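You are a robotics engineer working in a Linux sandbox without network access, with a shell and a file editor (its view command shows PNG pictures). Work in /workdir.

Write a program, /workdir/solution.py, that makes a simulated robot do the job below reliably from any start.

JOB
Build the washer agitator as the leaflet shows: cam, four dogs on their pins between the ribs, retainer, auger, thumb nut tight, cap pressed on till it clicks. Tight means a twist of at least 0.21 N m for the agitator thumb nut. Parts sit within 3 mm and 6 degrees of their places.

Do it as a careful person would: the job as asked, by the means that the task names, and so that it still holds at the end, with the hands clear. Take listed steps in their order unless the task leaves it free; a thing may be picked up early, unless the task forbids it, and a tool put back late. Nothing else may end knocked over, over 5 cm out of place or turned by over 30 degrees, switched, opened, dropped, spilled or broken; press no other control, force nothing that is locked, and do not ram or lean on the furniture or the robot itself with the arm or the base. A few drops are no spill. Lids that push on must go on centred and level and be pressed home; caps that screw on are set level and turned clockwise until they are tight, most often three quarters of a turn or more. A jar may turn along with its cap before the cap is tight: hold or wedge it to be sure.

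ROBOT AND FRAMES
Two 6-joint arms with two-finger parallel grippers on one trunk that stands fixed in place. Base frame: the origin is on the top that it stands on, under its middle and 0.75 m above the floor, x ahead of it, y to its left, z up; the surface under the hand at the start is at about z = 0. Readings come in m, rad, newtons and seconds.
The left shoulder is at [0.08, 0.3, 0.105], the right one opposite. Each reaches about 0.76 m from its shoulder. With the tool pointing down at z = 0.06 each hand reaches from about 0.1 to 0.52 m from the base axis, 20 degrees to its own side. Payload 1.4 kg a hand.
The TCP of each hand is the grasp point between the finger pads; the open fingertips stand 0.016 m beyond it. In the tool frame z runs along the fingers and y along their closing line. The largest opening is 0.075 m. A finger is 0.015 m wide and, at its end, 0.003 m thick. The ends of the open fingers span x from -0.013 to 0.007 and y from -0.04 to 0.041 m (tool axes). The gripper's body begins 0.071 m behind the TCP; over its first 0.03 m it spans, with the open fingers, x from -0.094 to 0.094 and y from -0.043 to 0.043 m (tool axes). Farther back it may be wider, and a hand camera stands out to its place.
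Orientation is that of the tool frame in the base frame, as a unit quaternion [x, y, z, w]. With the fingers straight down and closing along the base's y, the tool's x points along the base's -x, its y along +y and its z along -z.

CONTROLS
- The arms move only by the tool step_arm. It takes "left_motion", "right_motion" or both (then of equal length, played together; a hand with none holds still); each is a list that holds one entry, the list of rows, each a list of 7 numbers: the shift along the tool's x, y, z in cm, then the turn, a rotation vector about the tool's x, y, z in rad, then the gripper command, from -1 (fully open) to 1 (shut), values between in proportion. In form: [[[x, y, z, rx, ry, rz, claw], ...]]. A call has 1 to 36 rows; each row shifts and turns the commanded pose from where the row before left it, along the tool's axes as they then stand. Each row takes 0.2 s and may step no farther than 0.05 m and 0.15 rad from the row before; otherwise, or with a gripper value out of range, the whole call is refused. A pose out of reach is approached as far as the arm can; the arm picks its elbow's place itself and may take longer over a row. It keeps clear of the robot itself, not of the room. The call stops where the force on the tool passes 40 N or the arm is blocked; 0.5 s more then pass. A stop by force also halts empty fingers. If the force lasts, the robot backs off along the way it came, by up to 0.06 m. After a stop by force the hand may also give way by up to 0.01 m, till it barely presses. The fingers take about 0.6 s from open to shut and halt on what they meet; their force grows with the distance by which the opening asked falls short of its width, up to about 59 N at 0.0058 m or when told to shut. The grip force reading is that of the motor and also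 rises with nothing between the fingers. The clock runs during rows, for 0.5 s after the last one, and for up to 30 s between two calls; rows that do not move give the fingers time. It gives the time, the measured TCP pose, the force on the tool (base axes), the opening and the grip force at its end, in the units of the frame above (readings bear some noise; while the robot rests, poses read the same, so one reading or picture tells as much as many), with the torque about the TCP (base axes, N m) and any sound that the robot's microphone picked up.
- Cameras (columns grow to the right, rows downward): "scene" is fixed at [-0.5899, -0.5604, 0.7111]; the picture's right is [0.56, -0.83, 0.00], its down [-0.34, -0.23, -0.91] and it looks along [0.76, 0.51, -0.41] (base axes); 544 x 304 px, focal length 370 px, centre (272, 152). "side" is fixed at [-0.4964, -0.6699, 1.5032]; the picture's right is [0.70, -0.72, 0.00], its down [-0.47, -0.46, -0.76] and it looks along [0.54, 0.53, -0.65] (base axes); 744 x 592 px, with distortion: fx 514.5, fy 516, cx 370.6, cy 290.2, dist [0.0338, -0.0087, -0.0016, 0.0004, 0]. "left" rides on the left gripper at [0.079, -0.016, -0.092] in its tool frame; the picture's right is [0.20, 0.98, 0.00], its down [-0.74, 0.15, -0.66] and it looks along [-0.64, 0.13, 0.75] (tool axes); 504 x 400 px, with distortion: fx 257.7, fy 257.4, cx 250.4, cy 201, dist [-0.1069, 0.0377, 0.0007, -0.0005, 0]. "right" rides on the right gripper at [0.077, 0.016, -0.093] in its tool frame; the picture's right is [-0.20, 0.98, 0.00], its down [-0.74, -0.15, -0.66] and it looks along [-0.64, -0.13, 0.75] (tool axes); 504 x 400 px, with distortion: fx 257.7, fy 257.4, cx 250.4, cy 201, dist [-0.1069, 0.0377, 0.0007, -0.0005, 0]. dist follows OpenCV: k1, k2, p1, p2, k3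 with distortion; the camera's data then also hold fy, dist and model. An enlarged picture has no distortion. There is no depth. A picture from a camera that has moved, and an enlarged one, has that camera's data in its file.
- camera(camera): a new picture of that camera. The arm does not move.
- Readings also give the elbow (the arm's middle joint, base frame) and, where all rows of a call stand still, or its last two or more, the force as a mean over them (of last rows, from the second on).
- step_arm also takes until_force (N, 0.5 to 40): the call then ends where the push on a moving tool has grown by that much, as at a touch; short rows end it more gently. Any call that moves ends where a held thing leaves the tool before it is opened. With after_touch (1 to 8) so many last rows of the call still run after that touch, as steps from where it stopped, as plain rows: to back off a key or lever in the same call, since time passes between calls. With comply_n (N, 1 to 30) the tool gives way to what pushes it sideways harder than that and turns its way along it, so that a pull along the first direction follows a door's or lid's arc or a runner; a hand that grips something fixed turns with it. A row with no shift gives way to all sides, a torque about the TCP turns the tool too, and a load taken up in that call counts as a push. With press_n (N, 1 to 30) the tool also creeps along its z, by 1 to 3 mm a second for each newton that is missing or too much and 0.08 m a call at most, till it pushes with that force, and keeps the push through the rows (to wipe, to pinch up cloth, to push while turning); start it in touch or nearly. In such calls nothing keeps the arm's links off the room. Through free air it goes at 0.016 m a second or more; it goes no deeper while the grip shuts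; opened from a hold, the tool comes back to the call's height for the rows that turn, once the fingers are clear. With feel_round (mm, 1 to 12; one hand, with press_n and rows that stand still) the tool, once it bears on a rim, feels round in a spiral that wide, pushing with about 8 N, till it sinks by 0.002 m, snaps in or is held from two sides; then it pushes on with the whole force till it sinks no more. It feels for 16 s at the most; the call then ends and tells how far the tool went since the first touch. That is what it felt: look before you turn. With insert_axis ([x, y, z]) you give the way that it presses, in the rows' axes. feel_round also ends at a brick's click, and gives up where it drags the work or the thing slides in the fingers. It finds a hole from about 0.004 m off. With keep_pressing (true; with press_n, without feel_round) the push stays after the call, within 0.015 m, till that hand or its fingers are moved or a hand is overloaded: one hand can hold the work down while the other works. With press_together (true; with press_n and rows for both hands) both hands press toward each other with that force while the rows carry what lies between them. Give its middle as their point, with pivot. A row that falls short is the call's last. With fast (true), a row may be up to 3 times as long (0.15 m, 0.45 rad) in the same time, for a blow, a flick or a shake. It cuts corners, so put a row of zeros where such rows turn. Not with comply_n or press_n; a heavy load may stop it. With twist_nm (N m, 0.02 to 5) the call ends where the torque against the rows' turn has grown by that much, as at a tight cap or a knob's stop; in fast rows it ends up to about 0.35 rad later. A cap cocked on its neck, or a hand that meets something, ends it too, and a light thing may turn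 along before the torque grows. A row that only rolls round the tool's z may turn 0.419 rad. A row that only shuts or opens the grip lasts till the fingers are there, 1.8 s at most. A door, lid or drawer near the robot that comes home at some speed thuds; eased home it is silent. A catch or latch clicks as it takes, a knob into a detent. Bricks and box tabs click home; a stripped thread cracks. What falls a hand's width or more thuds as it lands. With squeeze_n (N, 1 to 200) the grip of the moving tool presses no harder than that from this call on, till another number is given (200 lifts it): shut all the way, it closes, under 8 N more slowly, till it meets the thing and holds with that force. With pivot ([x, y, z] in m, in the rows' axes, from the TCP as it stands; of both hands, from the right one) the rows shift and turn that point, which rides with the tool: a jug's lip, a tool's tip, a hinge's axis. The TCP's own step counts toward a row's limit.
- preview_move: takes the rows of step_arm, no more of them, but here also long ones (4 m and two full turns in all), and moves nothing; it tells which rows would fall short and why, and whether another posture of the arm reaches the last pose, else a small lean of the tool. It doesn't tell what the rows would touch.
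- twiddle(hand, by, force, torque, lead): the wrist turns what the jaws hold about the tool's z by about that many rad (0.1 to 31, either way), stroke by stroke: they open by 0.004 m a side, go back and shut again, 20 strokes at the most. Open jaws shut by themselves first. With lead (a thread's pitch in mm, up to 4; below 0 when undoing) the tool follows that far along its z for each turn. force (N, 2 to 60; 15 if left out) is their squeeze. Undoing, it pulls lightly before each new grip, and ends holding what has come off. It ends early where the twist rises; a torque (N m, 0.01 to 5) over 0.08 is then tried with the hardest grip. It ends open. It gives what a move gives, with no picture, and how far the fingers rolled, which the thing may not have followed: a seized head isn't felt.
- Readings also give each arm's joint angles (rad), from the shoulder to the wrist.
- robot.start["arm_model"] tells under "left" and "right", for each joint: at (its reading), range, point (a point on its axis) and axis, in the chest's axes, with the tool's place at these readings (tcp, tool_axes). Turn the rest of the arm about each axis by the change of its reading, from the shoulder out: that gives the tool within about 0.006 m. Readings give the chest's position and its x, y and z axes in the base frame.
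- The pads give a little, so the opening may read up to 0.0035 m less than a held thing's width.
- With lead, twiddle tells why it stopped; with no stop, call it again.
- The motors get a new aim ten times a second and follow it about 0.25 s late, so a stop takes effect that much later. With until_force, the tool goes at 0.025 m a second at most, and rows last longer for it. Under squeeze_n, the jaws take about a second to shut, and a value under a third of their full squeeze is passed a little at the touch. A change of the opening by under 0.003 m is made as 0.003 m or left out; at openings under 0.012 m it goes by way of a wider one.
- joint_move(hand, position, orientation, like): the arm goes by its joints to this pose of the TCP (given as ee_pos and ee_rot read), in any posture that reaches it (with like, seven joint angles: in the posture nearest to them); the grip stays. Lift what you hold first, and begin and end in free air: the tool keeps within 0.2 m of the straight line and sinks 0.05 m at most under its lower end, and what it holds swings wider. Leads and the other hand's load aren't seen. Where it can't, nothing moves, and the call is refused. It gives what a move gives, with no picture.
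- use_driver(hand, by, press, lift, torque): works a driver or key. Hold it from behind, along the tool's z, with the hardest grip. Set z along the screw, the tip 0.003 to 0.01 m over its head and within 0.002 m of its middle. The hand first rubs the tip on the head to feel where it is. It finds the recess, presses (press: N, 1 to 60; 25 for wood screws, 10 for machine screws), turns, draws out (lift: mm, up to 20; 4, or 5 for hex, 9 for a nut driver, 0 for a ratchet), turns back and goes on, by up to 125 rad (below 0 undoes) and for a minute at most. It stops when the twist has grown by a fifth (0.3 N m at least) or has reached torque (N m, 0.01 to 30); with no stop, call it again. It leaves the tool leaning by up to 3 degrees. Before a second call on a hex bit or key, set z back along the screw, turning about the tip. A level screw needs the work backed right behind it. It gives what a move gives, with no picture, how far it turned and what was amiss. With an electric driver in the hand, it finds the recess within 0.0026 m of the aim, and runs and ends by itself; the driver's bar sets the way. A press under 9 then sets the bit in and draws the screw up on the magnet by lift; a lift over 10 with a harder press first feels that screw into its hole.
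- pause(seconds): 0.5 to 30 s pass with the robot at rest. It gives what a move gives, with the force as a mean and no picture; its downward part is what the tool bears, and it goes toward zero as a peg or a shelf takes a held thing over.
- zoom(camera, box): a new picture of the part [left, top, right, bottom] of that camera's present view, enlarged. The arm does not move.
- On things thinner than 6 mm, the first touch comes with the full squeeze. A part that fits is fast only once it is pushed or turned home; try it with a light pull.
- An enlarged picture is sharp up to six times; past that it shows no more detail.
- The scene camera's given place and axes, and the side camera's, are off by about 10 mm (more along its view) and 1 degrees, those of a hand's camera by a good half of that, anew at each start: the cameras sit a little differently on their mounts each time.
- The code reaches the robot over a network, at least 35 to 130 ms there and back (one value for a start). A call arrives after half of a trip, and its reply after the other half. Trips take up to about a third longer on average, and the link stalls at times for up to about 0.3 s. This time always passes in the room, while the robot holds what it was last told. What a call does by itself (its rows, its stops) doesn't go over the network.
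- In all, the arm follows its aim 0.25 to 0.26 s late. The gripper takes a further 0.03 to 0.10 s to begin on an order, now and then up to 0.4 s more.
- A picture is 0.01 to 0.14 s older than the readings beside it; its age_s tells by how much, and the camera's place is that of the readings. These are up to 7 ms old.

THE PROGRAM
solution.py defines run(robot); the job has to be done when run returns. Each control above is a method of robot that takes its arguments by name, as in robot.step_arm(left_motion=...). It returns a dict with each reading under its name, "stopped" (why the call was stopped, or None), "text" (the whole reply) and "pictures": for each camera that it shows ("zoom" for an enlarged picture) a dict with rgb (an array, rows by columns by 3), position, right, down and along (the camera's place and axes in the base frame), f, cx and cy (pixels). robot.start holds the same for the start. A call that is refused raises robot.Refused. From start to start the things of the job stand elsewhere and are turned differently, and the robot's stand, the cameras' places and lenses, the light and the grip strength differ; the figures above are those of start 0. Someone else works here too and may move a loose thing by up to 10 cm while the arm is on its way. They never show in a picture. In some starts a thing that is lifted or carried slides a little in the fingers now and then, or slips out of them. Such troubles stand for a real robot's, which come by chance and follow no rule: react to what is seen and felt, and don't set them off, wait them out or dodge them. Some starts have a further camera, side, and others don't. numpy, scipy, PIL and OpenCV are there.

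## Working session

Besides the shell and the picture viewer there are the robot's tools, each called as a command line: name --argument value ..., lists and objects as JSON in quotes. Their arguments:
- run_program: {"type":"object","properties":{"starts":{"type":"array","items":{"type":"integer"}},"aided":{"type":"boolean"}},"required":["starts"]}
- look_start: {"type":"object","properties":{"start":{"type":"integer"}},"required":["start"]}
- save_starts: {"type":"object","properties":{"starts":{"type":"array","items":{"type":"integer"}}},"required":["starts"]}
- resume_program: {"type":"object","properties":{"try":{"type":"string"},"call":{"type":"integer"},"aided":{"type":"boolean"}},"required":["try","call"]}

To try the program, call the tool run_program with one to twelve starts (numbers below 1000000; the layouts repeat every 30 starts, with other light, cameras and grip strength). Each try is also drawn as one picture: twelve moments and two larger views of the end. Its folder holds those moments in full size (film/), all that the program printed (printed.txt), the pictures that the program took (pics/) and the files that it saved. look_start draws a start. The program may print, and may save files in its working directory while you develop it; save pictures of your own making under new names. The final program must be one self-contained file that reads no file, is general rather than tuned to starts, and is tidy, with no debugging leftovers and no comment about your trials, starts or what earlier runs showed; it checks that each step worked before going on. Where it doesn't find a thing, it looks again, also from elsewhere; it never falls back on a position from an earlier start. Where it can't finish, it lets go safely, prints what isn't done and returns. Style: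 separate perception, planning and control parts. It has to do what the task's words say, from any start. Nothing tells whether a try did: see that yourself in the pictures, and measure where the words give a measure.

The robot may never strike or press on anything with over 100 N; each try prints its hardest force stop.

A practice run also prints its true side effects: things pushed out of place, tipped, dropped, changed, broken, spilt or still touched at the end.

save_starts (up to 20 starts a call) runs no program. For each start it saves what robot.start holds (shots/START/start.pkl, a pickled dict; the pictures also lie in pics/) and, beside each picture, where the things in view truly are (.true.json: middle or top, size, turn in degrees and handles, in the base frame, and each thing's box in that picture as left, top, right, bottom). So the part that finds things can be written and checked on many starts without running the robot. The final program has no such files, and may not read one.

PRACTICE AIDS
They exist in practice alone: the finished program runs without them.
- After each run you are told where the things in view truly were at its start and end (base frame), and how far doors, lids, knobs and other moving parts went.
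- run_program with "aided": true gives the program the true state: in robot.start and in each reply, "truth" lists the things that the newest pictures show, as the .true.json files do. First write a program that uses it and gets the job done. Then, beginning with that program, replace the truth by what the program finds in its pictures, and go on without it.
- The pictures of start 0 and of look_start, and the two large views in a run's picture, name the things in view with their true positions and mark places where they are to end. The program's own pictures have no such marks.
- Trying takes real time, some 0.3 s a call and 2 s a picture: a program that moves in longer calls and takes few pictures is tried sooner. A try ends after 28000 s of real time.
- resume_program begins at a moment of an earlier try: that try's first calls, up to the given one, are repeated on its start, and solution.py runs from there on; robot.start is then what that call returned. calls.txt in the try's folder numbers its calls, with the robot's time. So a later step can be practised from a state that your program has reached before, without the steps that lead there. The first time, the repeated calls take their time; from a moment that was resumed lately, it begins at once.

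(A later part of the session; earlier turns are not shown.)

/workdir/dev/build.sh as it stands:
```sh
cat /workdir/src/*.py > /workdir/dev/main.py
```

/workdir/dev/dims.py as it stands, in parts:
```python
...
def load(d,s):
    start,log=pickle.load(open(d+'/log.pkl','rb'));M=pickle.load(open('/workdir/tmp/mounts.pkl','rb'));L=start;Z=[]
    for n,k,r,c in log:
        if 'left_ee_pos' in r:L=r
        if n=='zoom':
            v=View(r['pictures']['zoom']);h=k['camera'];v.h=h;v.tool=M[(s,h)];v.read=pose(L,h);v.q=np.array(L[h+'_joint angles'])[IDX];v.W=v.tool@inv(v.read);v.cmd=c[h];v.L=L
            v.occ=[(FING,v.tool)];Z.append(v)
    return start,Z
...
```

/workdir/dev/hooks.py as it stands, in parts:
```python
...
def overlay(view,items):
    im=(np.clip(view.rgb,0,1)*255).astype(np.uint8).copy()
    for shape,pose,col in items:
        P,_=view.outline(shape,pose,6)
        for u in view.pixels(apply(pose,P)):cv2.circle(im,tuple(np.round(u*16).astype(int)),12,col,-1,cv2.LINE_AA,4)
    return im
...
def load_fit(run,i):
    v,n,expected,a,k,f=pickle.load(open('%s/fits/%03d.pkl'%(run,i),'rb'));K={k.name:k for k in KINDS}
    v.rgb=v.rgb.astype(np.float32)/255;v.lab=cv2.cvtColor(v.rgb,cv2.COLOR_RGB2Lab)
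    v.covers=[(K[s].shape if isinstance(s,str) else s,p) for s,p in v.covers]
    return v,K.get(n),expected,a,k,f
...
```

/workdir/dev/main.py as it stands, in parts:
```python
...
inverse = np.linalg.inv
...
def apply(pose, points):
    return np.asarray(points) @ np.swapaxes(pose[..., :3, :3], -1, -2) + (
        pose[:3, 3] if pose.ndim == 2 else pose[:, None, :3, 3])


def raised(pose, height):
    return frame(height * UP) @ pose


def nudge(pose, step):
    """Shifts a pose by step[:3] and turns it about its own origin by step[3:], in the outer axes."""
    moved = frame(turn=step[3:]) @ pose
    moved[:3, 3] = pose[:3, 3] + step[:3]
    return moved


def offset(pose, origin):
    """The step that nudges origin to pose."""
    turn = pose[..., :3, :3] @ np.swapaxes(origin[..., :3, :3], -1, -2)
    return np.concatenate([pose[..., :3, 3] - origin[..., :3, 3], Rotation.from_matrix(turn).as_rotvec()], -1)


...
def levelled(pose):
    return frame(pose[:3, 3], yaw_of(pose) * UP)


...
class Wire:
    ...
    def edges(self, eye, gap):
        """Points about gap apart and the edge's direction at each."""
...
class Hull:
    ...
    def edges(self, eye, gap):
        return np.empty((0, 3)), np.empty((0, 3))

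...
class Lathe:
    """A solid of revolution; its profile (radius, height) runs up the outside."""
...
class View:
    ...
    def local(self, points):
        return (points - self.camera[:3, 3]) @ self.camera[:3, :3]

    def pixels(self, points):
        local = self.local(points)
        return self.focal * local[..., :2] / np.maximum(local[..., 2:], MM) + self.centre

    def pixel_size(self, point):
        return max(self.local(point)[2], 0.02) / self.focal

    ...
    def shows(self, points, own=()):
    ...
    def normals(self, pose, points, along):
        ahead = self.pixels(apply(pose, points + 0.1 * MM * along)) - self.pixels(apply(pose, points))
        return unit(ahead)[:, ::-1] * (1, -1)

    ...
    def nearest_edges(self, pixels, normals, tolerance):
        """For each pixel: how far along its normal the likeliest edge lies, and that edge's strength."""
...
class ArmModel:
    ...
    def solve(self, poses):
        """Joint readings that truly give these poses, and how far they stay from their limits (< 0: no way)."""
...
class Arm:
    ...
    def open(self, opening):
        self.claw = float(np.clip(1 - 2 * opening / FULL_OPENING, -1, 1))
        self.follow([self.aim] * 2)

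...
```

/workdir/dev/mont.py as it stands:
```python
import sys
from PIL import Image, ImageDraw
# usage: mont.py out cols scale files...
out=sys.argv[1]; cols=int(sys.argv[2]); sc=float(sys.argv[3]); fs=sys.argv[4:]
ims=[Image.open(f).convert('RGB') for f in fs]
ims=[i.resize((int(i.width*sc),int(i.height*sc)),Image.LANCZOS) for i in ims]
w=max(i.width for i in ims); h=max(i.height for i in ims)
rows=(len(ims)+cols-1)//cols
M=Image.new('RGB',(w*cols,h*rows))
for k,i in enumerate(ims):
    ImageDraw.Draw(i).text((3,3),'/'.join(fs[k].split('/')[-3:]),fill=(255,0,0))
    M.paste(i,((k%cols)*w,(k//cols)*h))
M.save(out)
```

View /workdir/start0/pics/000_scene.png

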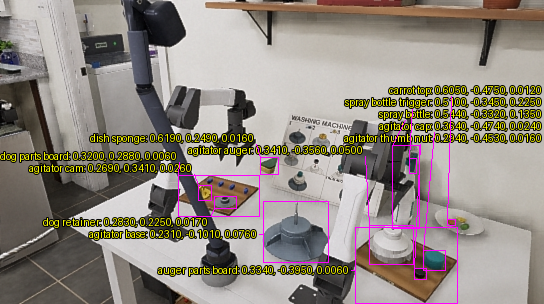

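```bash
cd /workdir && cat dev/layouts.py && ls shots | head -50 | tr '\n' ' ' && python3 -c "
import json,glob
f=sorted(glob.glob('shots/0/pics/*scene*.true.json'))[0]
d=json.load(open(f))
for t in (d if isinstance(d,list) else d.get('things',d)):print(t)
"; ls tmp | head -100; cat dev/dims.py
```

```text
import json,glob,pickle
import numpy as np
def truth(s):
    th={}
    for f in sorted(glob.glob(f'/workdir/shots/{s}/pics/*.true.json')):
        for t in json.load(open(f))['things']:
            th[(t['name'],tuple(t['centre']))]=t
    return list(th.values())
if __name__=='__main__':
  for s in range(30):
    T=truth(s)
    st=pickle.load(open(f'shots/{s}/start.pkl','rb'))
    g=lambda n:[ (t['centre'][0],t['centre'][1],int(t.get('yaw',0))) for t in T if t['name']==n]
    print(s,'side' in st['pictures'],np.round(st['left_ee_pos'][:2],2),np.round(st['right_ee_pos'][:2],2),'base',g('agitator base'),'dogb',g('dog parts board'),'augb',g('auger parts board'),'spray',g('spray bottle'),'leaf',g('washing machine agitator leaflet'),len(g('agitator dog')))
    szs={(t['name'],tuple(t.get('size',[])),t.get('tilt')) for t in T if 'agit' in t['name'] or 'dog' in t['name']}
    if s==0: s0=szs
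    if szs-s0: print('   ',szs-s0)
  print({t['name'] for s in range(30) for t in truth(s)})
0 1 10 11 12 13 14 15 16 17 18 19 2 20 21 22 23 24 25 26 27 28 29 3 4 5 6 7 8 9 {'name': 'agitator base', 'centre': [0.231, -0.101, 0.076], 'size': [0.2, 0.2, 0.151], 'yaw': 102.0, 'tilt': 0, 'foot_top_z': [0.0, 0.151], 'box': [263, 201, 328, 262]}
{'name': 'agitator cam', 'centre': [0.269, 0.341, 0.026], 'size': [0.086, 0.086, 0.036], 'yaw': -83.0, 'tilt': 0, 'foot_top_z': [0.008, 0.044], 'box': [198, 185, 211, 200]}
{'name': 'agitator dog', 'centre': [0.362, 0.372, 0.015], 'size': [0.027, 0.014, 0.014], 'yaw': 7.0, 'tilt': 0, 'foot_top_z': [0.008, 0.022]}
{'name': 'agitator dog', 'centre': [0.369, 0.321, 0.015], 'size': [0.027, 0.014, 0.014], 'yaw': 7.0, 'tilt': 0, 'foot_top_z': [0.008, 0.022]}
{'name': 'agitator dog', 'centre': [0.375, 0.269, 0.015], 'size': [0.027, 0.014, 0.014], 'yaw': 7.0, 'tilt': 0, 'foot_top_z': [0.008, 0.022]}
{'name': 'agitator dog', 'centre': [0.382, 0.207, 0.015], 'size': [0.027, 0.014, 0.014], 'yaw': -155.0, 'tilt': 0, 'foot_top_z': [0.008, 0.022]}
{'name': 'dog retainer', 'centre': [0.283, 0.225, 0.017], 'size': [0.082, 0.082, 0.017], 'yaw': -83.0, 'tilt': 0, 'foot_top_z': [0.008, 0.025], 'box': [214, 196, 236, 208]}
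{'name': 'agitator auger', 'centre': [0.341, -0.356, 0.05], 'size': [0.122, 0.122, 0.084], 'yaw': -100.0, 'tilt': 0, 'foot_top_z': [0.008, 0.092], 'box': [369, 225, 413, 264]}
{'name': 'agitator thumb nut', 'centre': [0.294, -0.453, 0.016], 'size': [0.028, 0.028, 0.015], 'yaw': 180.0, 'tilt': 0, 'foot_top_z': [0.008, 0.023], 'box': [414, 268, 426, 279]}
{'name': 'agitator cap', 'centre': [0.364, -0.474, 0.024], 'size': [0.053, 0.053, 0.031], 'yaw': -100.0, 'tilt': 0, 'foot_top_z': [0.008, 0.039], 'box': [423, 250, 445, 270]}
{'name': 'dog parts board', 'centre': [0.32, 0.288, 0.006], 'size': [0.23, 0.21, 0.011], 'yaw': -83.0, 'tilt': 0, 'foot_top_z': [0.0, 0.011], 'box': [178, 175, 259, 216]}
{'name': 'spray bottle', 'centre': [0.544, -0.332, 0.135], 'size': [0.111, 0.058, 0.27], 'yaw': 21.0, 'tilt': 0, 'foot_top_z': [0.0, 0.27], 'box': [392, 145, 419, 228]}
{'name': 'spray bottle trigger', 'centre': [0.51, -0.345, 0.225], 'handles': [[0.503, -0.347, 0.22]], 'moves': 'turns', 'axis': [0.36, -0.93, 0.0], 'pivot': [0.513, -0.343, 0.248], 'now': -0.0, 'shut_open': [0.0, 20.0], 'box': [409, 158, 416, 173]}
{'name': 'auger parts board', 'centre': [0.334, -0.395, 0.006], 'size': [0.23, 0.21, 0.011], 'yaw': -100.0, 'tilt': 0, 'foot_top_z': [0.0, 0.011], 'box': [355, 227, 457, 303]}
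{'name': 'dish sponge', 'centre': [0.619, 0.249, 0.016], 'corners': [[0.581, 0.287, 0.003], [0.57, 0.228, 0.003], [0.658, 0.211, 0.017], [0.669, 0.27, 0.003]], 'top_z': 0.032, 'box': [260, 157, 278, 174]}
{'name': 'carrot top', 'centre': [0.605, -0.475, 0.012], 'size': [0.036, 0.022, 0.014], 'yaw': -154.0, 'tilt': 9, 'foot_top_z': [0.003, 0.021], 'box': [447, 219, 455, 225]}
Ts.pkl
a.png
b.png
mounts.pkl
obs.pkl
t.py
from models import *
import pickle
def zooms(d):
    start,log=pickle.load(open(d+'/log.pkl','rb'))
    return [View(r['pictures']['zoom']) for n,k,r,c in log if n=='zoom']
def quality(v,m,T,sig,others=()):
    P,D,K=samples(v,m,T,others,gap_px=3);C,uv,n=normals(v,T,P,D);off,st=match(v,uv,n,sig*1.5)
    return (st*np.exp(-.5*(off/sig)**2)).sum()
def tune(make,par,free,V,Ts,steps=(1,.5,.25,.12),sig=1.2,mult={}):
    par=dict(par);Ts=list(Ts)
    for st in steps:
      for rep in range(2):
        for k in free:
            best=None
            for d in(0,-1,1,-2,2):
                p=dict(par);p[k]+=d*st*mult.get(k,1)
                try:m=make(**p)
                except Exception:continue
                q=sum(quality(v,m,T,sig,getattr(v,"occ",())) for v,T in zip(V,Ts))
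                if best is None or q>best[0]:best=(q,p)
            par=best[1]
        m=make(**par);Ts=[refine(v,m,T,(2,1.5,1),getattr(v,"occ",()),(.1,1))[0] for v,T in zip(V,Ts)]
    print({k:round(float(x),2) for k,x in par.items()},round(best[0]));return par,Ts
def plane(v,T,O,U,W,ur,vr,res,grid=5):
    us=np.arange(*ur,res);vs=np.arange(*vr,res);uu,vv=np.meshgrid(us,vs)
    P=(np.array(O)+uu[...,None]*np.array(U)+vv[...,None]*np.array(W))*MM;px=v.px(apply(T,P)).astype(np.float32)
    im=cv2.remap(v.rgb,px[...,0],px[...,1],cv2.INTER_CUBIC)
    from rect import drawgrid
    return drawgrid(im,us*MM,vs*MM,grid*MM)
def defaults(f):
    import inspect;return {k:p.default for k,p in inspect.signature(f).parameters.items()}
from lib import pose
from kin import Kin,IDX
from layouts import truth
def load(d,s):
    start,log=pickle.load(open(d+'/log.pkl','rb'));M=pickle.load(open('/workdir/tmp/mounts.pkl','rb'));L=start;Z=[]
    for n,k,r,c in log:
        if 'left_ee_pos' in r:L=r
        if n=='zoom':
            v=View(r['pictures']['zoom']);h=k['camera'];v.h=h;v.tool=M[(s,h)];v.read=pose(L,h);v.q=np.array(L[h+'_joint angles'])[IDX];v.W=v.tool@inv(v.read);v.cmd=c[h];v.L=L
            v.occ=[(FING,v.tool)];Z.append(v)
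    return start,Z
FING=fingers(op=73.5,xf=7.5,xf1=7.5,xf2=7.5,zt=17,xb=-8,t0=4.5,tk=9,te=26,xk=-30,tb0=4.5,tbk=9)
def tpose(s,name):
    t=[t for t in truth(s) if t['name']==name][0];return frame([*t['centre'][:2],t['foot_top_z'][0]],[0,0,np.radians(t['yaw'])])
def gn(make,par,free,V,Ts,sigs=(4,3,2,1.5,1,1),sd=2):
    par=dict(par);Ts=list(Ts);nf=len(free);p0=np.array([par[k] for k in free],float)
    for sig in sigs:
        m=make(**par);ms=[make(**{**par,k:par[k]+1e-4}) for k in free]
        N=nf+6*len(V);H=np.zeros((N,N));b=np.zeros(N);H[range(nf),range(nf)]=sd**-2.;b[:nf]=(p0-[par[k] for k in free])/sd**2;sc=[]
        for i,(v,T) in enumerate(zip(V,Ts)):
            eye=inv(T)[:3,3];gap=3.0137*np.linalg.norm(eye)/v.f;P,D,K=m.edges(eye,gap)
            dP=[]
            for mm in ms:
                Q=mm.edges(eye,gap)[0];dP.append((Q-P)/1e-4 if len(Q)==len(P) else 0*P)
            dP=np.array(dP);C=apply(T,P);uv=v.px(C);ok=(C[:,2]>0.02)&np.all((uv>3)&(uv<v.size-4),1);ok[ok]=~hidden(m,P[ok],eye)
            for sh,To in getattr(v,'occ',()):ok[ok]=~hidden(sh,apply(inv(To)@T,P[ok]),inv(To)[:3,3])
            P,D,dP=P[ok],D[ok],dP[:,ok];C,uv,n=normals(v,T,P,D);off,st=match(v,uv,n,sig);J=jac(v,T,C,n)
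            J=np.c_[np.einsum('kij,ij->ik',dP,J[:,:3]@T[:3,:3]),J];w=st/(1+(off/(.6*sig))**2)**2/3
            sl=np.r_[np.arange(nf),nf+6*i+np.arange(6)];H[np.ix_(sl,sl)]+=J.T@(w[:,None]*J);b[sl]+=J.T@(w*off);H[sl[nf:],sl[nf:]]+=[1e4]*3+[1e2]*3
            sc.append(np.mean(st*(abs(off)<1)))
        x=np.linalg.solve(H,b)
        for j,k in enumerate(free):par[k]+=x[j]
        Ts=[bump(T,x[nf+6*i:nf+6*i+6]) for i,T in enumerate(Ts)]
    s=np.sqrt(np.diag(np.linalg.inv(H)))
    print(', '.join('%s=%.2f(%.2f)'%(k,par[k],s[j]) for j,k in enumerate(free)),np.round(sc,2));return par,Ts
def yawscan(v,m,T,angs,occ=(),sig=1.5):
    q=[quality(v,m,T@frame(rv=[0,0,np.radians(a)]),sig,occ) for a in angs];return T@frame(rv=[0,0,np.radians(angs[int(np.argmax(q))])])
def sheet(out,cols=3,f='tmp/a.png'):
    h=max(o.shape[0] for o in out);w=max(o.shape[1] for o in out);out=[cv2.copyMakeBorder(o,0,h-o.shape[0],0,w-o.shape[1],0) for o in out]
    while len(out)%cols:out.append(0*out[0])
    cv2.imwrite('/workdir/'+f,np.vstack([np.hstack(out[i:i+cols]) for i in range(0,len(out),cols)])[...,::-1])
```

```bash
cd /workdir && cat runs/014_start0/printed.txt | cut -c1-170 | head -120
```

```text
  #1 c1 fingers 0.94 (8.7 -7.3 4.1 y-0.3 t0.4) d [ 8.7 -7.3  4.1] [ 0.4  0.2 -0.3] 0.3s
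  #2 c2 fingers 0.98 (-2.4 -4.2 5.3 y0.0 t0.2) d [-2.4 -4.2  5.3] [ 0.2 -0.1  0. ] 0.2s
  #3 c7 base 0.65 (232.0 -106.1 2.6 y15.8 t1.7) d [-2.  -2.7  2.6] [-1.7  0.1 -0.6] 0.1s
  #4 c8 base 0.72 (231.9 -106.0 2.7 y13.8 t1.6) d [-0.1  0.1  0.1] [-1.6  0.  -2. ] 0.4s
  #5 c10 base 0.82 (239.7 -92.8 -2.1 y13.5 t1.5) d [ 5.3  0.9 -2.1] [ 1.  -1.1 -0.3] 0.5s
  #6 c12 base 0.80 (235.4 -94.8 -0.3 y13.3 t0.5) d [ 1.5  0.6 -0.3] [0.1 0.5 0.3] 0.4s
  #7 c14 base 0.79 (236.4 -93.1 -1.6 y13.1 t0.6) d [ 0.1  1.8 -1.6] [0.6 0.2 0. ] 0.1s
  #8 c16 base 0.80 (235.5 -95.4 0.1 y13.0 t0.2) d [1.  0.9 0.1] [0.1 0.1 0. ] 0.3s
  #9 c18 base 0.80 (234.7 -96.7 0.5 y13.1 t0.2) d [0.2 0.3 0.5] [0.1 0.2 0.2] 0.3s
  #10 c20 base 0.80 (235.9 -96.5 -0.5 y12.9 t0.2) d [ 1.2  0.3 -0.5] [ 0.2 -0.  -0.1] 0.2s
  #11 c23 auger 0.69 (341.3 -354.9 3.4 y-95.8 t0.7) d [ 0.1  0.  -0.3] [-0.5  0.5 -2.2] 0.5s
  #12 c24 cap 0.47 (365.9 -472.1 2.9 y3.4 t0.3) d [-1.7  1.3  1.7] [-0.2 -0.2  3.4] 0.2s
  #13 c25 thumb nut 0.53 (294.4 -450.9 8.5 y0.0 t0.1) d [-0.5  0.3 -0. ] [-0.1  0.1  0. ] 0.2s
  #14 c29 cam 0.77 (264.7 333.3 3.1 y4.5 t4.0) d [ 0.4  0.2 -1.1] [-2.   3.4  0. ] 0.4s
  #15 c30 cam 0.75 (264.8 333.4 3.1 y4.4 t3.9) d [0.1 0.1 0. ] [-2.   3.3 -0. ] 3.1s
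  #16 c32 cam 0.79 (279.5 347.1 8.5 y4.8 t1.5) d [-5.2  4.2  0.5] [ 1.2 -0.9  0.4] 2.3s
  #17 c34 cam 0.80 (274.9 344.6 8.4 y6.4 t0.8) d [-1.9  0.1  0.4] [ 0.4  0.7 -0.3] 2.4s
  #18 c36 cam 0.76 (275.7 346.4 8.4 y7.7 t0.4) d [0.2 2.3 0.4] [0.3 0.1 0.4] 0.6s
  #19 c38 cam 0.76 (276.1 343.3 8.6 y8.2 t0.4) d [-0.7 -0.8  0.6] [0.2 0.4 0.3] 0.8s
  #20 c40 cam 0.81 (279.2 343.6 8.4 y7.5 t0.4) d [ 1.7 -0.1  0.4] [ 0.2 -0.3 -0.4] 0.7s
  #21 c42 cam 0.78 (279.0 344.2 8.1 y8.0 t0.3) d [1.4 0.5 0.1] [ 0.2 -0.2  0.1] 0.6s
  #22 c45 retainer 0.82 (293.3 227.5 7.7 y0.0 t0.2) d [ 0.1 -0.1 -0.1] [-0.1 -0.1  0. ] 0.2s
  #23 c46 dog 0.65 (383.8 272.1 2.3 y7.4 t0.0) d [-2.1 -0.2  1.6] [-0.  -0.  -1.9] 0.3s
  #24 c47 dog 0.77 (397.9 212.8 8.2 y-154.9 t0.1) d [-0.   0.  -0.2] [-0.1  0.1  1.6] 0.6s
  #25 c48 dog 0.67 (368.9 378.1 2.0 y6.7 t0.1) d [-1.9 -1.5  1.6] [-0.1  0.  -1.7] 0.4s
  #26 c51 dog 0.83 (374.5 327.5 2.2 y6.4 t0.2) d [-1.7 -1.8  1.7] [-0.  -0.2 -1.4] 0.2s
[ 0.  -0.4  0.1 -2.2  2.1  3.2] [ -0.    0.1  -0.3 -10.1  -7.   -1.6]
[-0.  -0.   0.7 -1.2 -0.4  1.2] [ 0.1  0.7 -0.5 -1.5  0.1 -0.2]
base (234.6 -96.9 0.0 y13.1 t0.0)
auger (341.3 -354.9 3.4 y-95.8 t0.7)
cap (365.9 -472.1 2.9 y3.4 t0.3)
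thumb nut (294.4 -450.9 8.5 y0.0 t0.1)
cam (277.2 343.6 8.0 y7.9 t0.0)
retainer (293.3 227.5 7.7 y0.0 t0.2)
dog (383.8 272.1 2.3 y7.4 t0.0)
dog (397.9 212.8 8.2 y-154.9 t0.1)
dog (368.9 378.1 2.0 y6.7 t0.1)
dog (374.5 327.5 2.2 y6.4 t0.2)
SAVED ready at call 53
  #27 c55 cap 0.49 (365.7 -471.8 2.4 y3.6 t0.2) d [-0.2  0.2 -0.6] [0.  0.2 0.2] 0.4s
  #28 c57 cap 0.39 (365.9 -471.4 4.4 y4.1 t0.5) d [0.1 0.6 1.5] [-0.5  0.2  0.7] 0.4s
  #29 c59 cap 0.39 (365.5 -472.2 3.6 y4.3 t0.3) d [-0.3 -0.1  0.7] [-0.3 -0.1  0.9] 0.2s
  #30 c61 cap 0.42 (366.0 -471.4 3.9 y2.7 t0.7) d [0.1 0.6 1. ] [-0.6 -0.3 -0.7] 0.3s
  #31 c63 cap 0.49 (367.2 -469.1 5.4 y3.3 t0.9) d [1.3 3.  2.4] [-0.2  0.8 -0.1] 0.2s
  #32 c65 thumb nut 0.58 (293.9 -450.1 8.9 y0.2 t0.1) d [-0.6  0.8  0.4] [-0.1  0.1  0.1] 0.3s
  #33 c67 thumb nut 0.64 (294.7 -451.4 8.3 y-0.0 t0.1) d [ 0.3 -0.6 -0.2] [-0.  -0.1 -0.1] 0.3s
  #34 c69 thumb nut 0.63 (295.9 -449.8 7.3 y0.1 t0.2) d [ 1.5  1.1 -1.3] [0.  0.2 0. ] 0.5s
  #35 c71 thumb nut 0.67 (293.4 -452.1 8.1 y0.0 t0.1) d [-1.1 -1.2 -0.5] [ 0.  -0.1  0. ] 0.4s
  #36 c73 thumb nut 0.60 (294.4 -448.1 9.4 y-0.9 t0.3) d [-0.1  2.8  0.9] [-0.1  0.3 -1. ] 0.4s
  #37 c77 cam 0.76 (277.6 343.7 8.1 y8.2 t0.2) d [0.4 0.1 0.1] [ 0.1 -0.1  0.3] 1.1s
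   shut 0.0211 0.022 23.7
  #38 c84 cam 0.76 (0.8 0.1 37.7 y-179.9 t179.8) d [0.2 0.1 0.2] [-0.2  0.   0.1] 0.5s
  #39 c86 cam 0.74 (0.7 0.0 37.9 y-179.9 t179.9) d [-0.1 -0.   0.3] [ 0.1  0.1 -0. ] 0.7s
   lower [ -3.1  -0.1 -10.3   8.7   5.2  -0.6] lag 4.2 [ 0.  -0.2  0.3]
   lower [-2.6 -0.3 -6.4  6.2  4.3 -0.7] lag 2.8 [ 0.6 -0.1  0.4]
   lower [-0.8 -0.4 -4.   5.5  2.5 -0.6] lag 2.9 [ 1.1 -1.   1.6]
   lower [ 0.4  0.1 -2.1  0.3  5.6 -0.5] lag 3.6 [-0.1  4.7 -0.6]
   lower [ 0.2  0.6 -1.8  1.1  2.7 -0.6] lag 5.7 [-0.2  1.8  2.7]
   lower [ 0.1  0.5 -1.5  1.1  2.8 -0.5] lag 8.0 [-0.8  0.7  4.4]
SAVED camferried at call 96
  #40 c99 cam 0.79 (141.0 64.8 0.9 y30.1 t0.8) d [-8.8  4.3 -1.4] [0.8 0.1 0. ] 0.6s
  #41 c102 cam 0.81 (141.0 64.9 0.9 y30.2 t0.9) d [ 0.   0.1 -0. ] [0.9 0.1 0.1] 0.6s
   shut 0.021 0.022 23.2
  c113 SHORT right [  1.2  -2.6  -7.3 -20.    5.8  -2.2] [ 76.8  16.9  97.2  51.1  86.8 -13.9] [ 77.2  16.1  96.7  51.3  87.  -13.7] (143.4 57.5 75.9 y-88.6 t163.8)
  #42 c114 cam 0.78 (6.2 0.1 37.7 y-119.0 t164.1) d [ 0.8  0.1 -0.2] [0. 0. 0.] 0.5s
SAVED camheld at call 114
  #43 c118 cam 0.78 (6.3 0.2 37.5 y-118.9 t163.9) d [ 0.1  0.1 -0.2] [-0.   0.1  0.1] 0.2s
  #44 c118 base 0.67 (235.5 -97.8 -0.2 y12.9 t0.2) d [ 0.9 -0.9 -0.2] [ 0.2  0.1 -0.2] 0.2s
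  #45 c120 cam 0.80 (6.3 0.2 37.4 y-118.8 t163.9) d [ 0.  0. -0.] [0.  0.  0.1] 0.3s
  #46 c120 base 0.70 (235.4 -98.4 -0.2 y13.1 t0.1) d [-0.1 -0.5 -0.1] [0.1 0.1 0.2] 0.1s
   lower [  0.4   1.1 -84.7   0.9   1.7   3.2] lag -0.3 [0.9 1.8 0.9]
   lower [  1.4   1.5 -81.7   2.7  -4.2   3.6] lag -0.7 [1.1 2.1 1.8]
   lower [  0.6   0.6 -80.3   2.1  -2.4   3.7] lag 0.4 [0.  0.8 0.3]
   lower [  0.4   0.5 -77.2   2.7  -4.2   3.7] lag -0.2 [1.5 0.9 1.6]
   lower [  0.2  -0.3 -74.4   2.9  -3.9   1.2] lag -0.5 [1.3 1.4 1. ]
   lower [  0.8  -0.2 -70.8   1.9   2.2  -4.9] lag -1.6 [2.2 1.9 1.3]
   lower [ -0.2   0.  -68.8  -0.5   1.3  -0.8] lag -1.1 [1.5 2.4 2. ]
   lower [ -0.3  -0.4 -66.9   2.2   0.3  -3.1] lag -0.5 [1.4 2.5 2.4]
   lower [  0.2   0.7 -63.8   5.4  -3.2  -2.3] lag -1.1 [1.6 1.3 1.2]
   lower [ -0.1   0.  -61.3  -2.2   1.   -3.6] lag -1.0 [-0.5  1.1  2. ]
   lower [ -0.4  -0.7 -59.3  -2.2   1.   -3.6] lag -0.6 [1.9 1.7 1.4]
   lower [ -0.4   0.3 -56.2  -2.2   1.1  -3.5] lag -1.2 [0.3 2.8 1.6]
   lower [  0.2   0.1 -54.1   0.9   1.7   3.3] lag -0.8 [0.8 2.7 1.2]
   lower [ -0.1  -0.  -52.2   0.9   1.7   3.3] lag -0.2 [1.5 2.2 2. ]
   lower [  0.2   0.1 -49.8   1.5  -0.5   3.8] lag -0.1 [0.1 0.8 0.8]
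   lower [  0.9   0.3 -46.4   4.2  -1.4   1.5] lag -1.0 [1.9 0.5 2.3]
   lower [  0.1   0.5 -44.3   2.1  -2.3   3.7] lag -0.6 [1.1 2.3 0.4]
   lower [ -0.2   0.1 -41.2   2.2  -2.3   3.8] lag -1.1 [0.7 2.3 1.5]
   lower [ -0.3   0.1 -38.4  -4.1   0.5  -3.8] lag -1.4 [1.6 1.9 1.3]
   lower [ -0.1   0.2 -36.8  -3.8   0.5  -5.7] lag -0.5 [ 0.1 -1.8 -0.3]
   lower [ -0.2   0.2 -34.4  -4.2   0.1  -1.3] lag -0.5 [0.9 1.1 0.2]
   lower [  0.1  -0.1 -32.2  -3.6  -1.8  -1.4] lag -0.2 [1.7 1.1 0.3]
   lower [  0.2  -0.4 -28.5  -1.8  -1.2  -1.2] lag -1.4 [1.1 0.6 1.1]
   lower [  0.3  -0.5 -26.8  -3.7  -1.9  -1.4] lag -0.6 [1.2 0.7 0.5]
   lower [ -0.1  -0.3 -25.2  -3.7  -1.8  -1.4] lag 0.3 [1.5 1.7 1.2]
   lower [  0.8   0.  -21.7  -1.2  -3.1  -1.2] lag -0.7 [1.3 2.  0.7]
   lower [  0.4   0.3 -19.6  -1.4  -3.2   0.7] lag -0.3 [1.8 1.8 1.9]
   lower [  0.5   0.1 -18.2   0.1  -0.6  -0.9] lag 0.9 [1.6 1.8 1.1]
   lower [  0.5   0.4 -15.4   0.1  -0.6  -0.8] lag 0.6 [0.9 1.5 0.3]
   lower [  0.1   0.2 -13.7  -0.4   1.3  -0.7] lag 1.4 [ 0.  -0.3  1. ]
   lower [  0.7   0.3 -10.1   0.2  -0.6  -0.8] lag 0.3 [ 0.4 -0.3  0.8]
   lower [ 0.4 -0.1 -8.4 -1.8 -1.2 -1.1] lag 1.1 [-0.2  1.   0. ]
   lower [ 0.8 -0.5 -7.1 -1.8 -1.3 -1.1] lag 2.3 [-0.7 -0.2  1.7]
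   lower [ 0.2 -0.2 -3.5 -2.1 -1.3  0.7] lag 1.2 [-0.6  0.6  1.2]
   lower [-0.2  0.2 -1.3 -2.  -1.3  0.7] lag 1.5 [-0.6  0.1  0.9]
   lower [-0.2  0.4  0.3 -2.1 -1.3  0.7] lag 2.4 [0.2 0.1 2.3]
   lower [ 0.1  0.1  0.3 -1.8 -1.3 -1.2] lag 4.9 [0.6 1.9 6.9]
   lower [ 0.2 -0.   0.4 -1.8 -1.3 -1.2] lag 7.3 [1.  2.  7.2]
-0.0004182254426386839
SAVED camdown at call 167
  #47 c170 cam 0.75 (236.0 -98.4 69.8 y-26.0 t0.2) d [ 0.8 -0.1  0.4] [ 0.2  0.1 -0.4] 0.3s
SAVED cam at call 170
```

```bash
cd /workdir && python3 dev/mont.py tmp/a.png 3 1 runs/014_start0/fits/{027,028,029,031,032,035,011,023,026}.jpg
```

```text
(no output)
```

View /workdir/tmp/a.png

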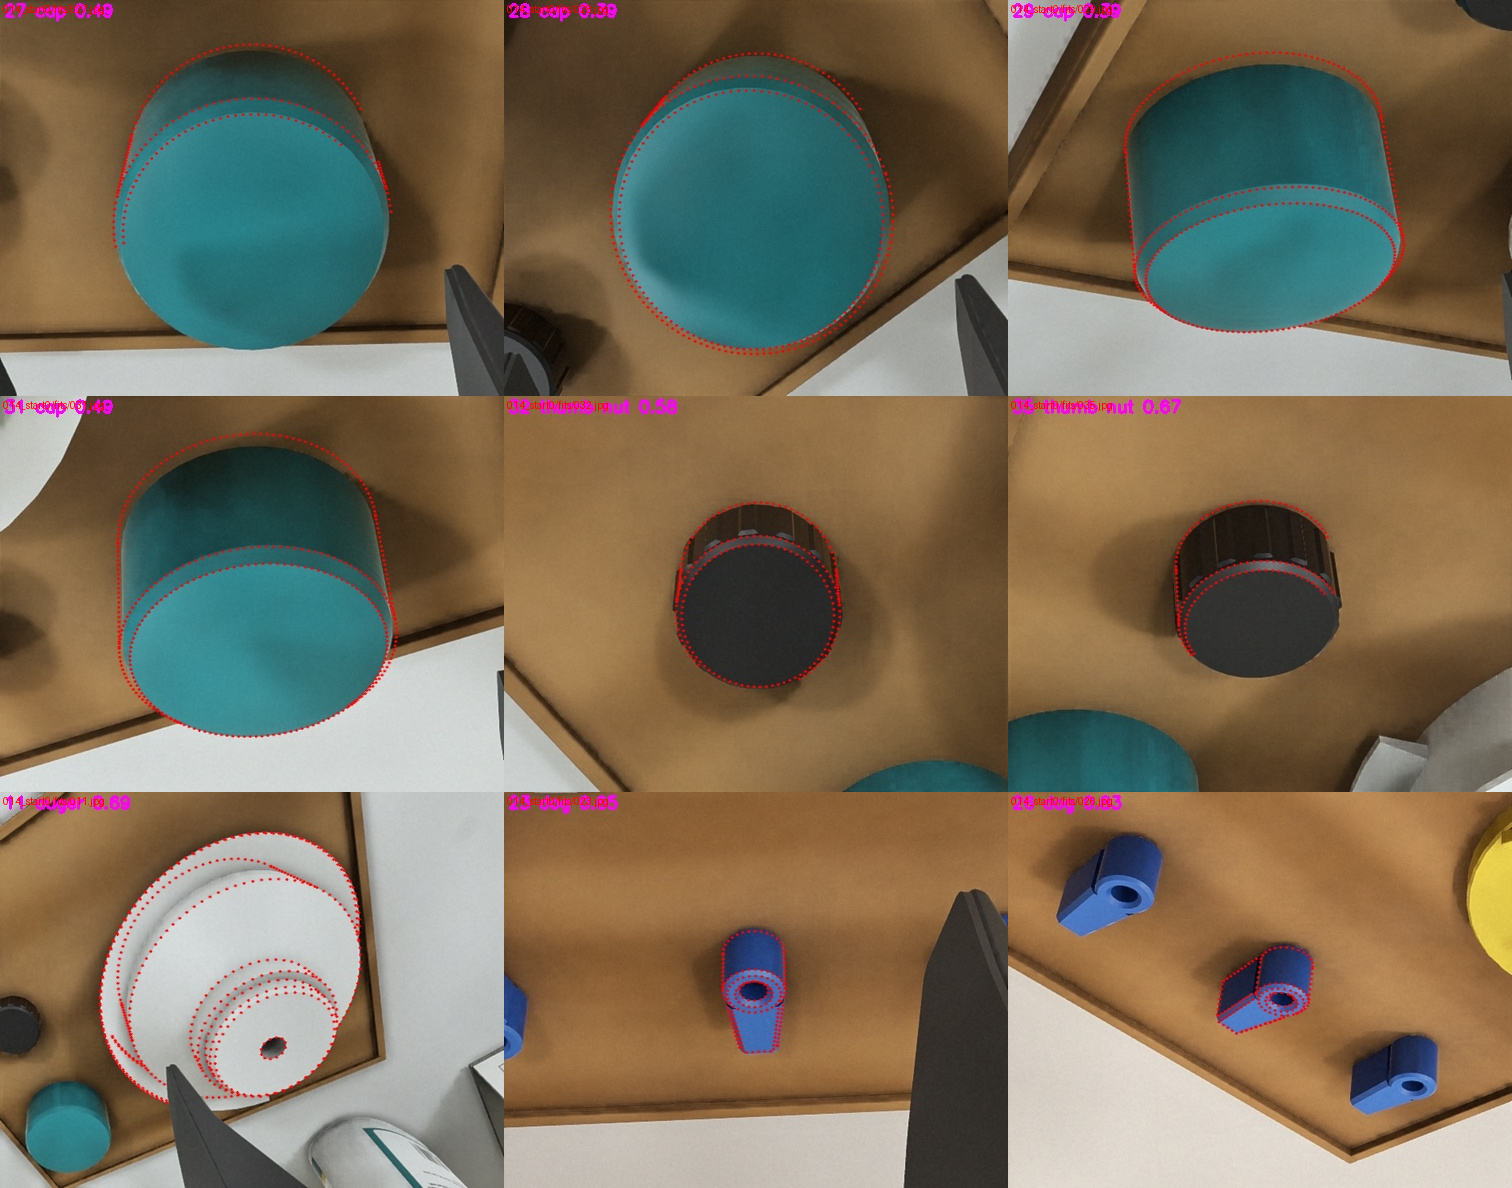

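```bash
cd /workdir && cat > dev/refit.py <<'EOF'
"""dev: joint fit of shape parameters over several saved views"""
import sys;sys.path.insert(0,'/workdir/dev')
from hooks import *
import main
def gn(make,par,free,V,Ts,sigs=(5,4,3,2,1.5,1,1),sd=2,spread=np.r_[.02,.02,.02,.02,.02,.2]):
    par=dict(par);Ts=list(Ts);T0=list(Ts);nf=len(free);p0=np.array([par[k] for k in free],float)
    for sig in sigs:
        m=make(**par);ms=[make(**{**par,k:par[k]+1e-4}) for k in free]
        N=nf+6*len(V);H=np.zeros((N,N));b=np.zeros(N);H[range(nf),range(nf)]=sd**-2.;b[:nf]=(p0-[par[k] for k in free])/sd**2;sc=[]
        for i,(v,T) in enumerate(zip(V,Ts)):
            eye=apply(inverse(T),v.camera[:3,3]);gap=3.0137*v.pixel_size(T[:3,3])
            E=lambda s:[np.vstack(x) for x in zip(*[p.edges(eye,gap) for p in s])]
            P,D=E(m);dP=[]
            for mm in ms:
                Q=E(mm)[0];dP.append((Q-P)/1e-4 if len(Q)==len(P) else 0*P)
            dP=np.array(dP).reshape(nf,len(P),3);ok=v.shows(apply(T,P),[(m,T)]);P,D,dP=P[ok],D[ok],dP[:,ok]
            placed=apply(T,P);n=v.normals(T,P,D);off,st=v.nearest_edges(v.pixels(placed),n,sig);l=v.local(placed)
            rate=np.c_[n,-(n*l[:,:2]).sum(1)/l[:,2]]*v.focal/l[:,2:];rate=rate@v.camera[:3,:3].T
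            J=np.c_[np.einsum('kij,ij->ik',dP,rate@T[:3,:3]),rate,np.cross(placed-T[:3,3],rate)];w=st/(1+(off/(.6*sig))**2)**2/3
            sl=np.r_[np.arange(nf),nf+6*i+np.arange(6)];H[np.ix_(sl,sl)]+=J.T@(w[:,None]*J);b[sl]+=J.T@(w*off);H[sl[nf:],sl[nf:]]+=spread**-2;b[sl[nf:]]-=spread**-2*offset(T,T0[i])
            sc.append(np.mean(st*(abs(off)<1.2)))
        x=np.linalg.solve(H,b)
        for j,k in enumerate(free):par[k]+=x[j]
        Ts=[nudge(T,x[nf+6*i:nf+6*i+6]) for i,T in enumerate(Ts)]
    s=np.sqrt(np.diag(np.linalg.inv(H)))
    print(', '.join('%s=%.2f(%.2f)'%(k,par[k],s[j]) for j,k in enumerate(free)),' '.join('%.2f'%x for x in sc));print(*map(ps,Ts));return par,Ts
def sheet(out,cols=3,f='tmp/a.png'):
    h=max(o.shape[0] for o in out);w=max(o.shape[1] for o in out);out=[cv2.copyMakeBorder(o,0,h-o.shape[0],0,w-o.shape[1],0) for o in out]
    while len(out)%cols:out.append(0*out[0])
    cv2.imwrite('/workdir/'+f,np.vstack([np.hstack(out[i:i+cols]) for i in range(0,len(out),cols)])[...,::-1])
def views(run,ids):
    L=[load_fit(run,i) for i in ids];return [l[0] for l in L],[l[5].pose for l in L]
EOF
cat > tmp/t.py <<'EOF'
import sys;sys.path.insert(0,'/workdir/dev')
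from refit import *
V,Ts=views('runs/014_start0',range(27,32));Ts=[raised(levelled(T),.003) for T in Ts]
for v in V:v.covers=v.covers[:1]
cap=lambda r0,z0,r1,z1,r2,z2:[Lathe([(0,z0),(r0,z0),(r1,z1),(r2,z2),(0,z2)])]
p,Ts=gn(cap,dict(r0=26,z0=0,r1=26,z1=26,r2=24,z2=28),['r0','z1','r2','z2'],V,Ts,sigs=(9,7,5,4,3,2,1.5,1,1))
out=[overlay(v,[(cap(**p),T,(255,0,0))]) for v,T in zip(V,Ts)]
V,Ts=views('runs/014_start0',range(32,37))
for v in V:v.covers=v.covers[:1]
p,Ts=gn(cap,dict(r0=13.2,z0=0,r1=13.2,z1=14,r2=12.2,z2=15),['r0','r1','z1','r2'],V,Ts)
out+=[overlay(v,[(cap(**p),T,(255,0,0))]) for v,T in zip(V,Ts)][1:]
sheet(out)
EOF
python3 tmp/t.py
```

```text
r0=25.99(0.04), z1=25.49(0.07), r2=24.59(0.02), z2=28.49(0.06) 0.87 0.89 0.85 0.86 0.92
(365.5 -471.0 7.2 y3.6 t0.8) (366.1 -470.9 7.7 y4.1 t0.6) (364.3 -473.0 6.9 y4.3 t0.8) (364.8 -470.8 8.0 y2.7 t0.9) (366.9 -469.7 7.4 y3.3 t0.9)
r0=14.31(0.15), r1=14.38(0.11), z1=13.79(0.05), r2=13.38(0.11) 0.64 0.66 0.67 0.78 0.58
(296.8 -453.2 0.1 y0.2 t0.4) (298.2 -448.9 -0.5 y-0.2 t0.6) (292.9 -454.3 0.3 y0.2 t0.9) (301.7 -449.2 -0.6 y-0.1 t0.7) (294.3 -451.1 -0.6 y-1.0 t0.6)
```

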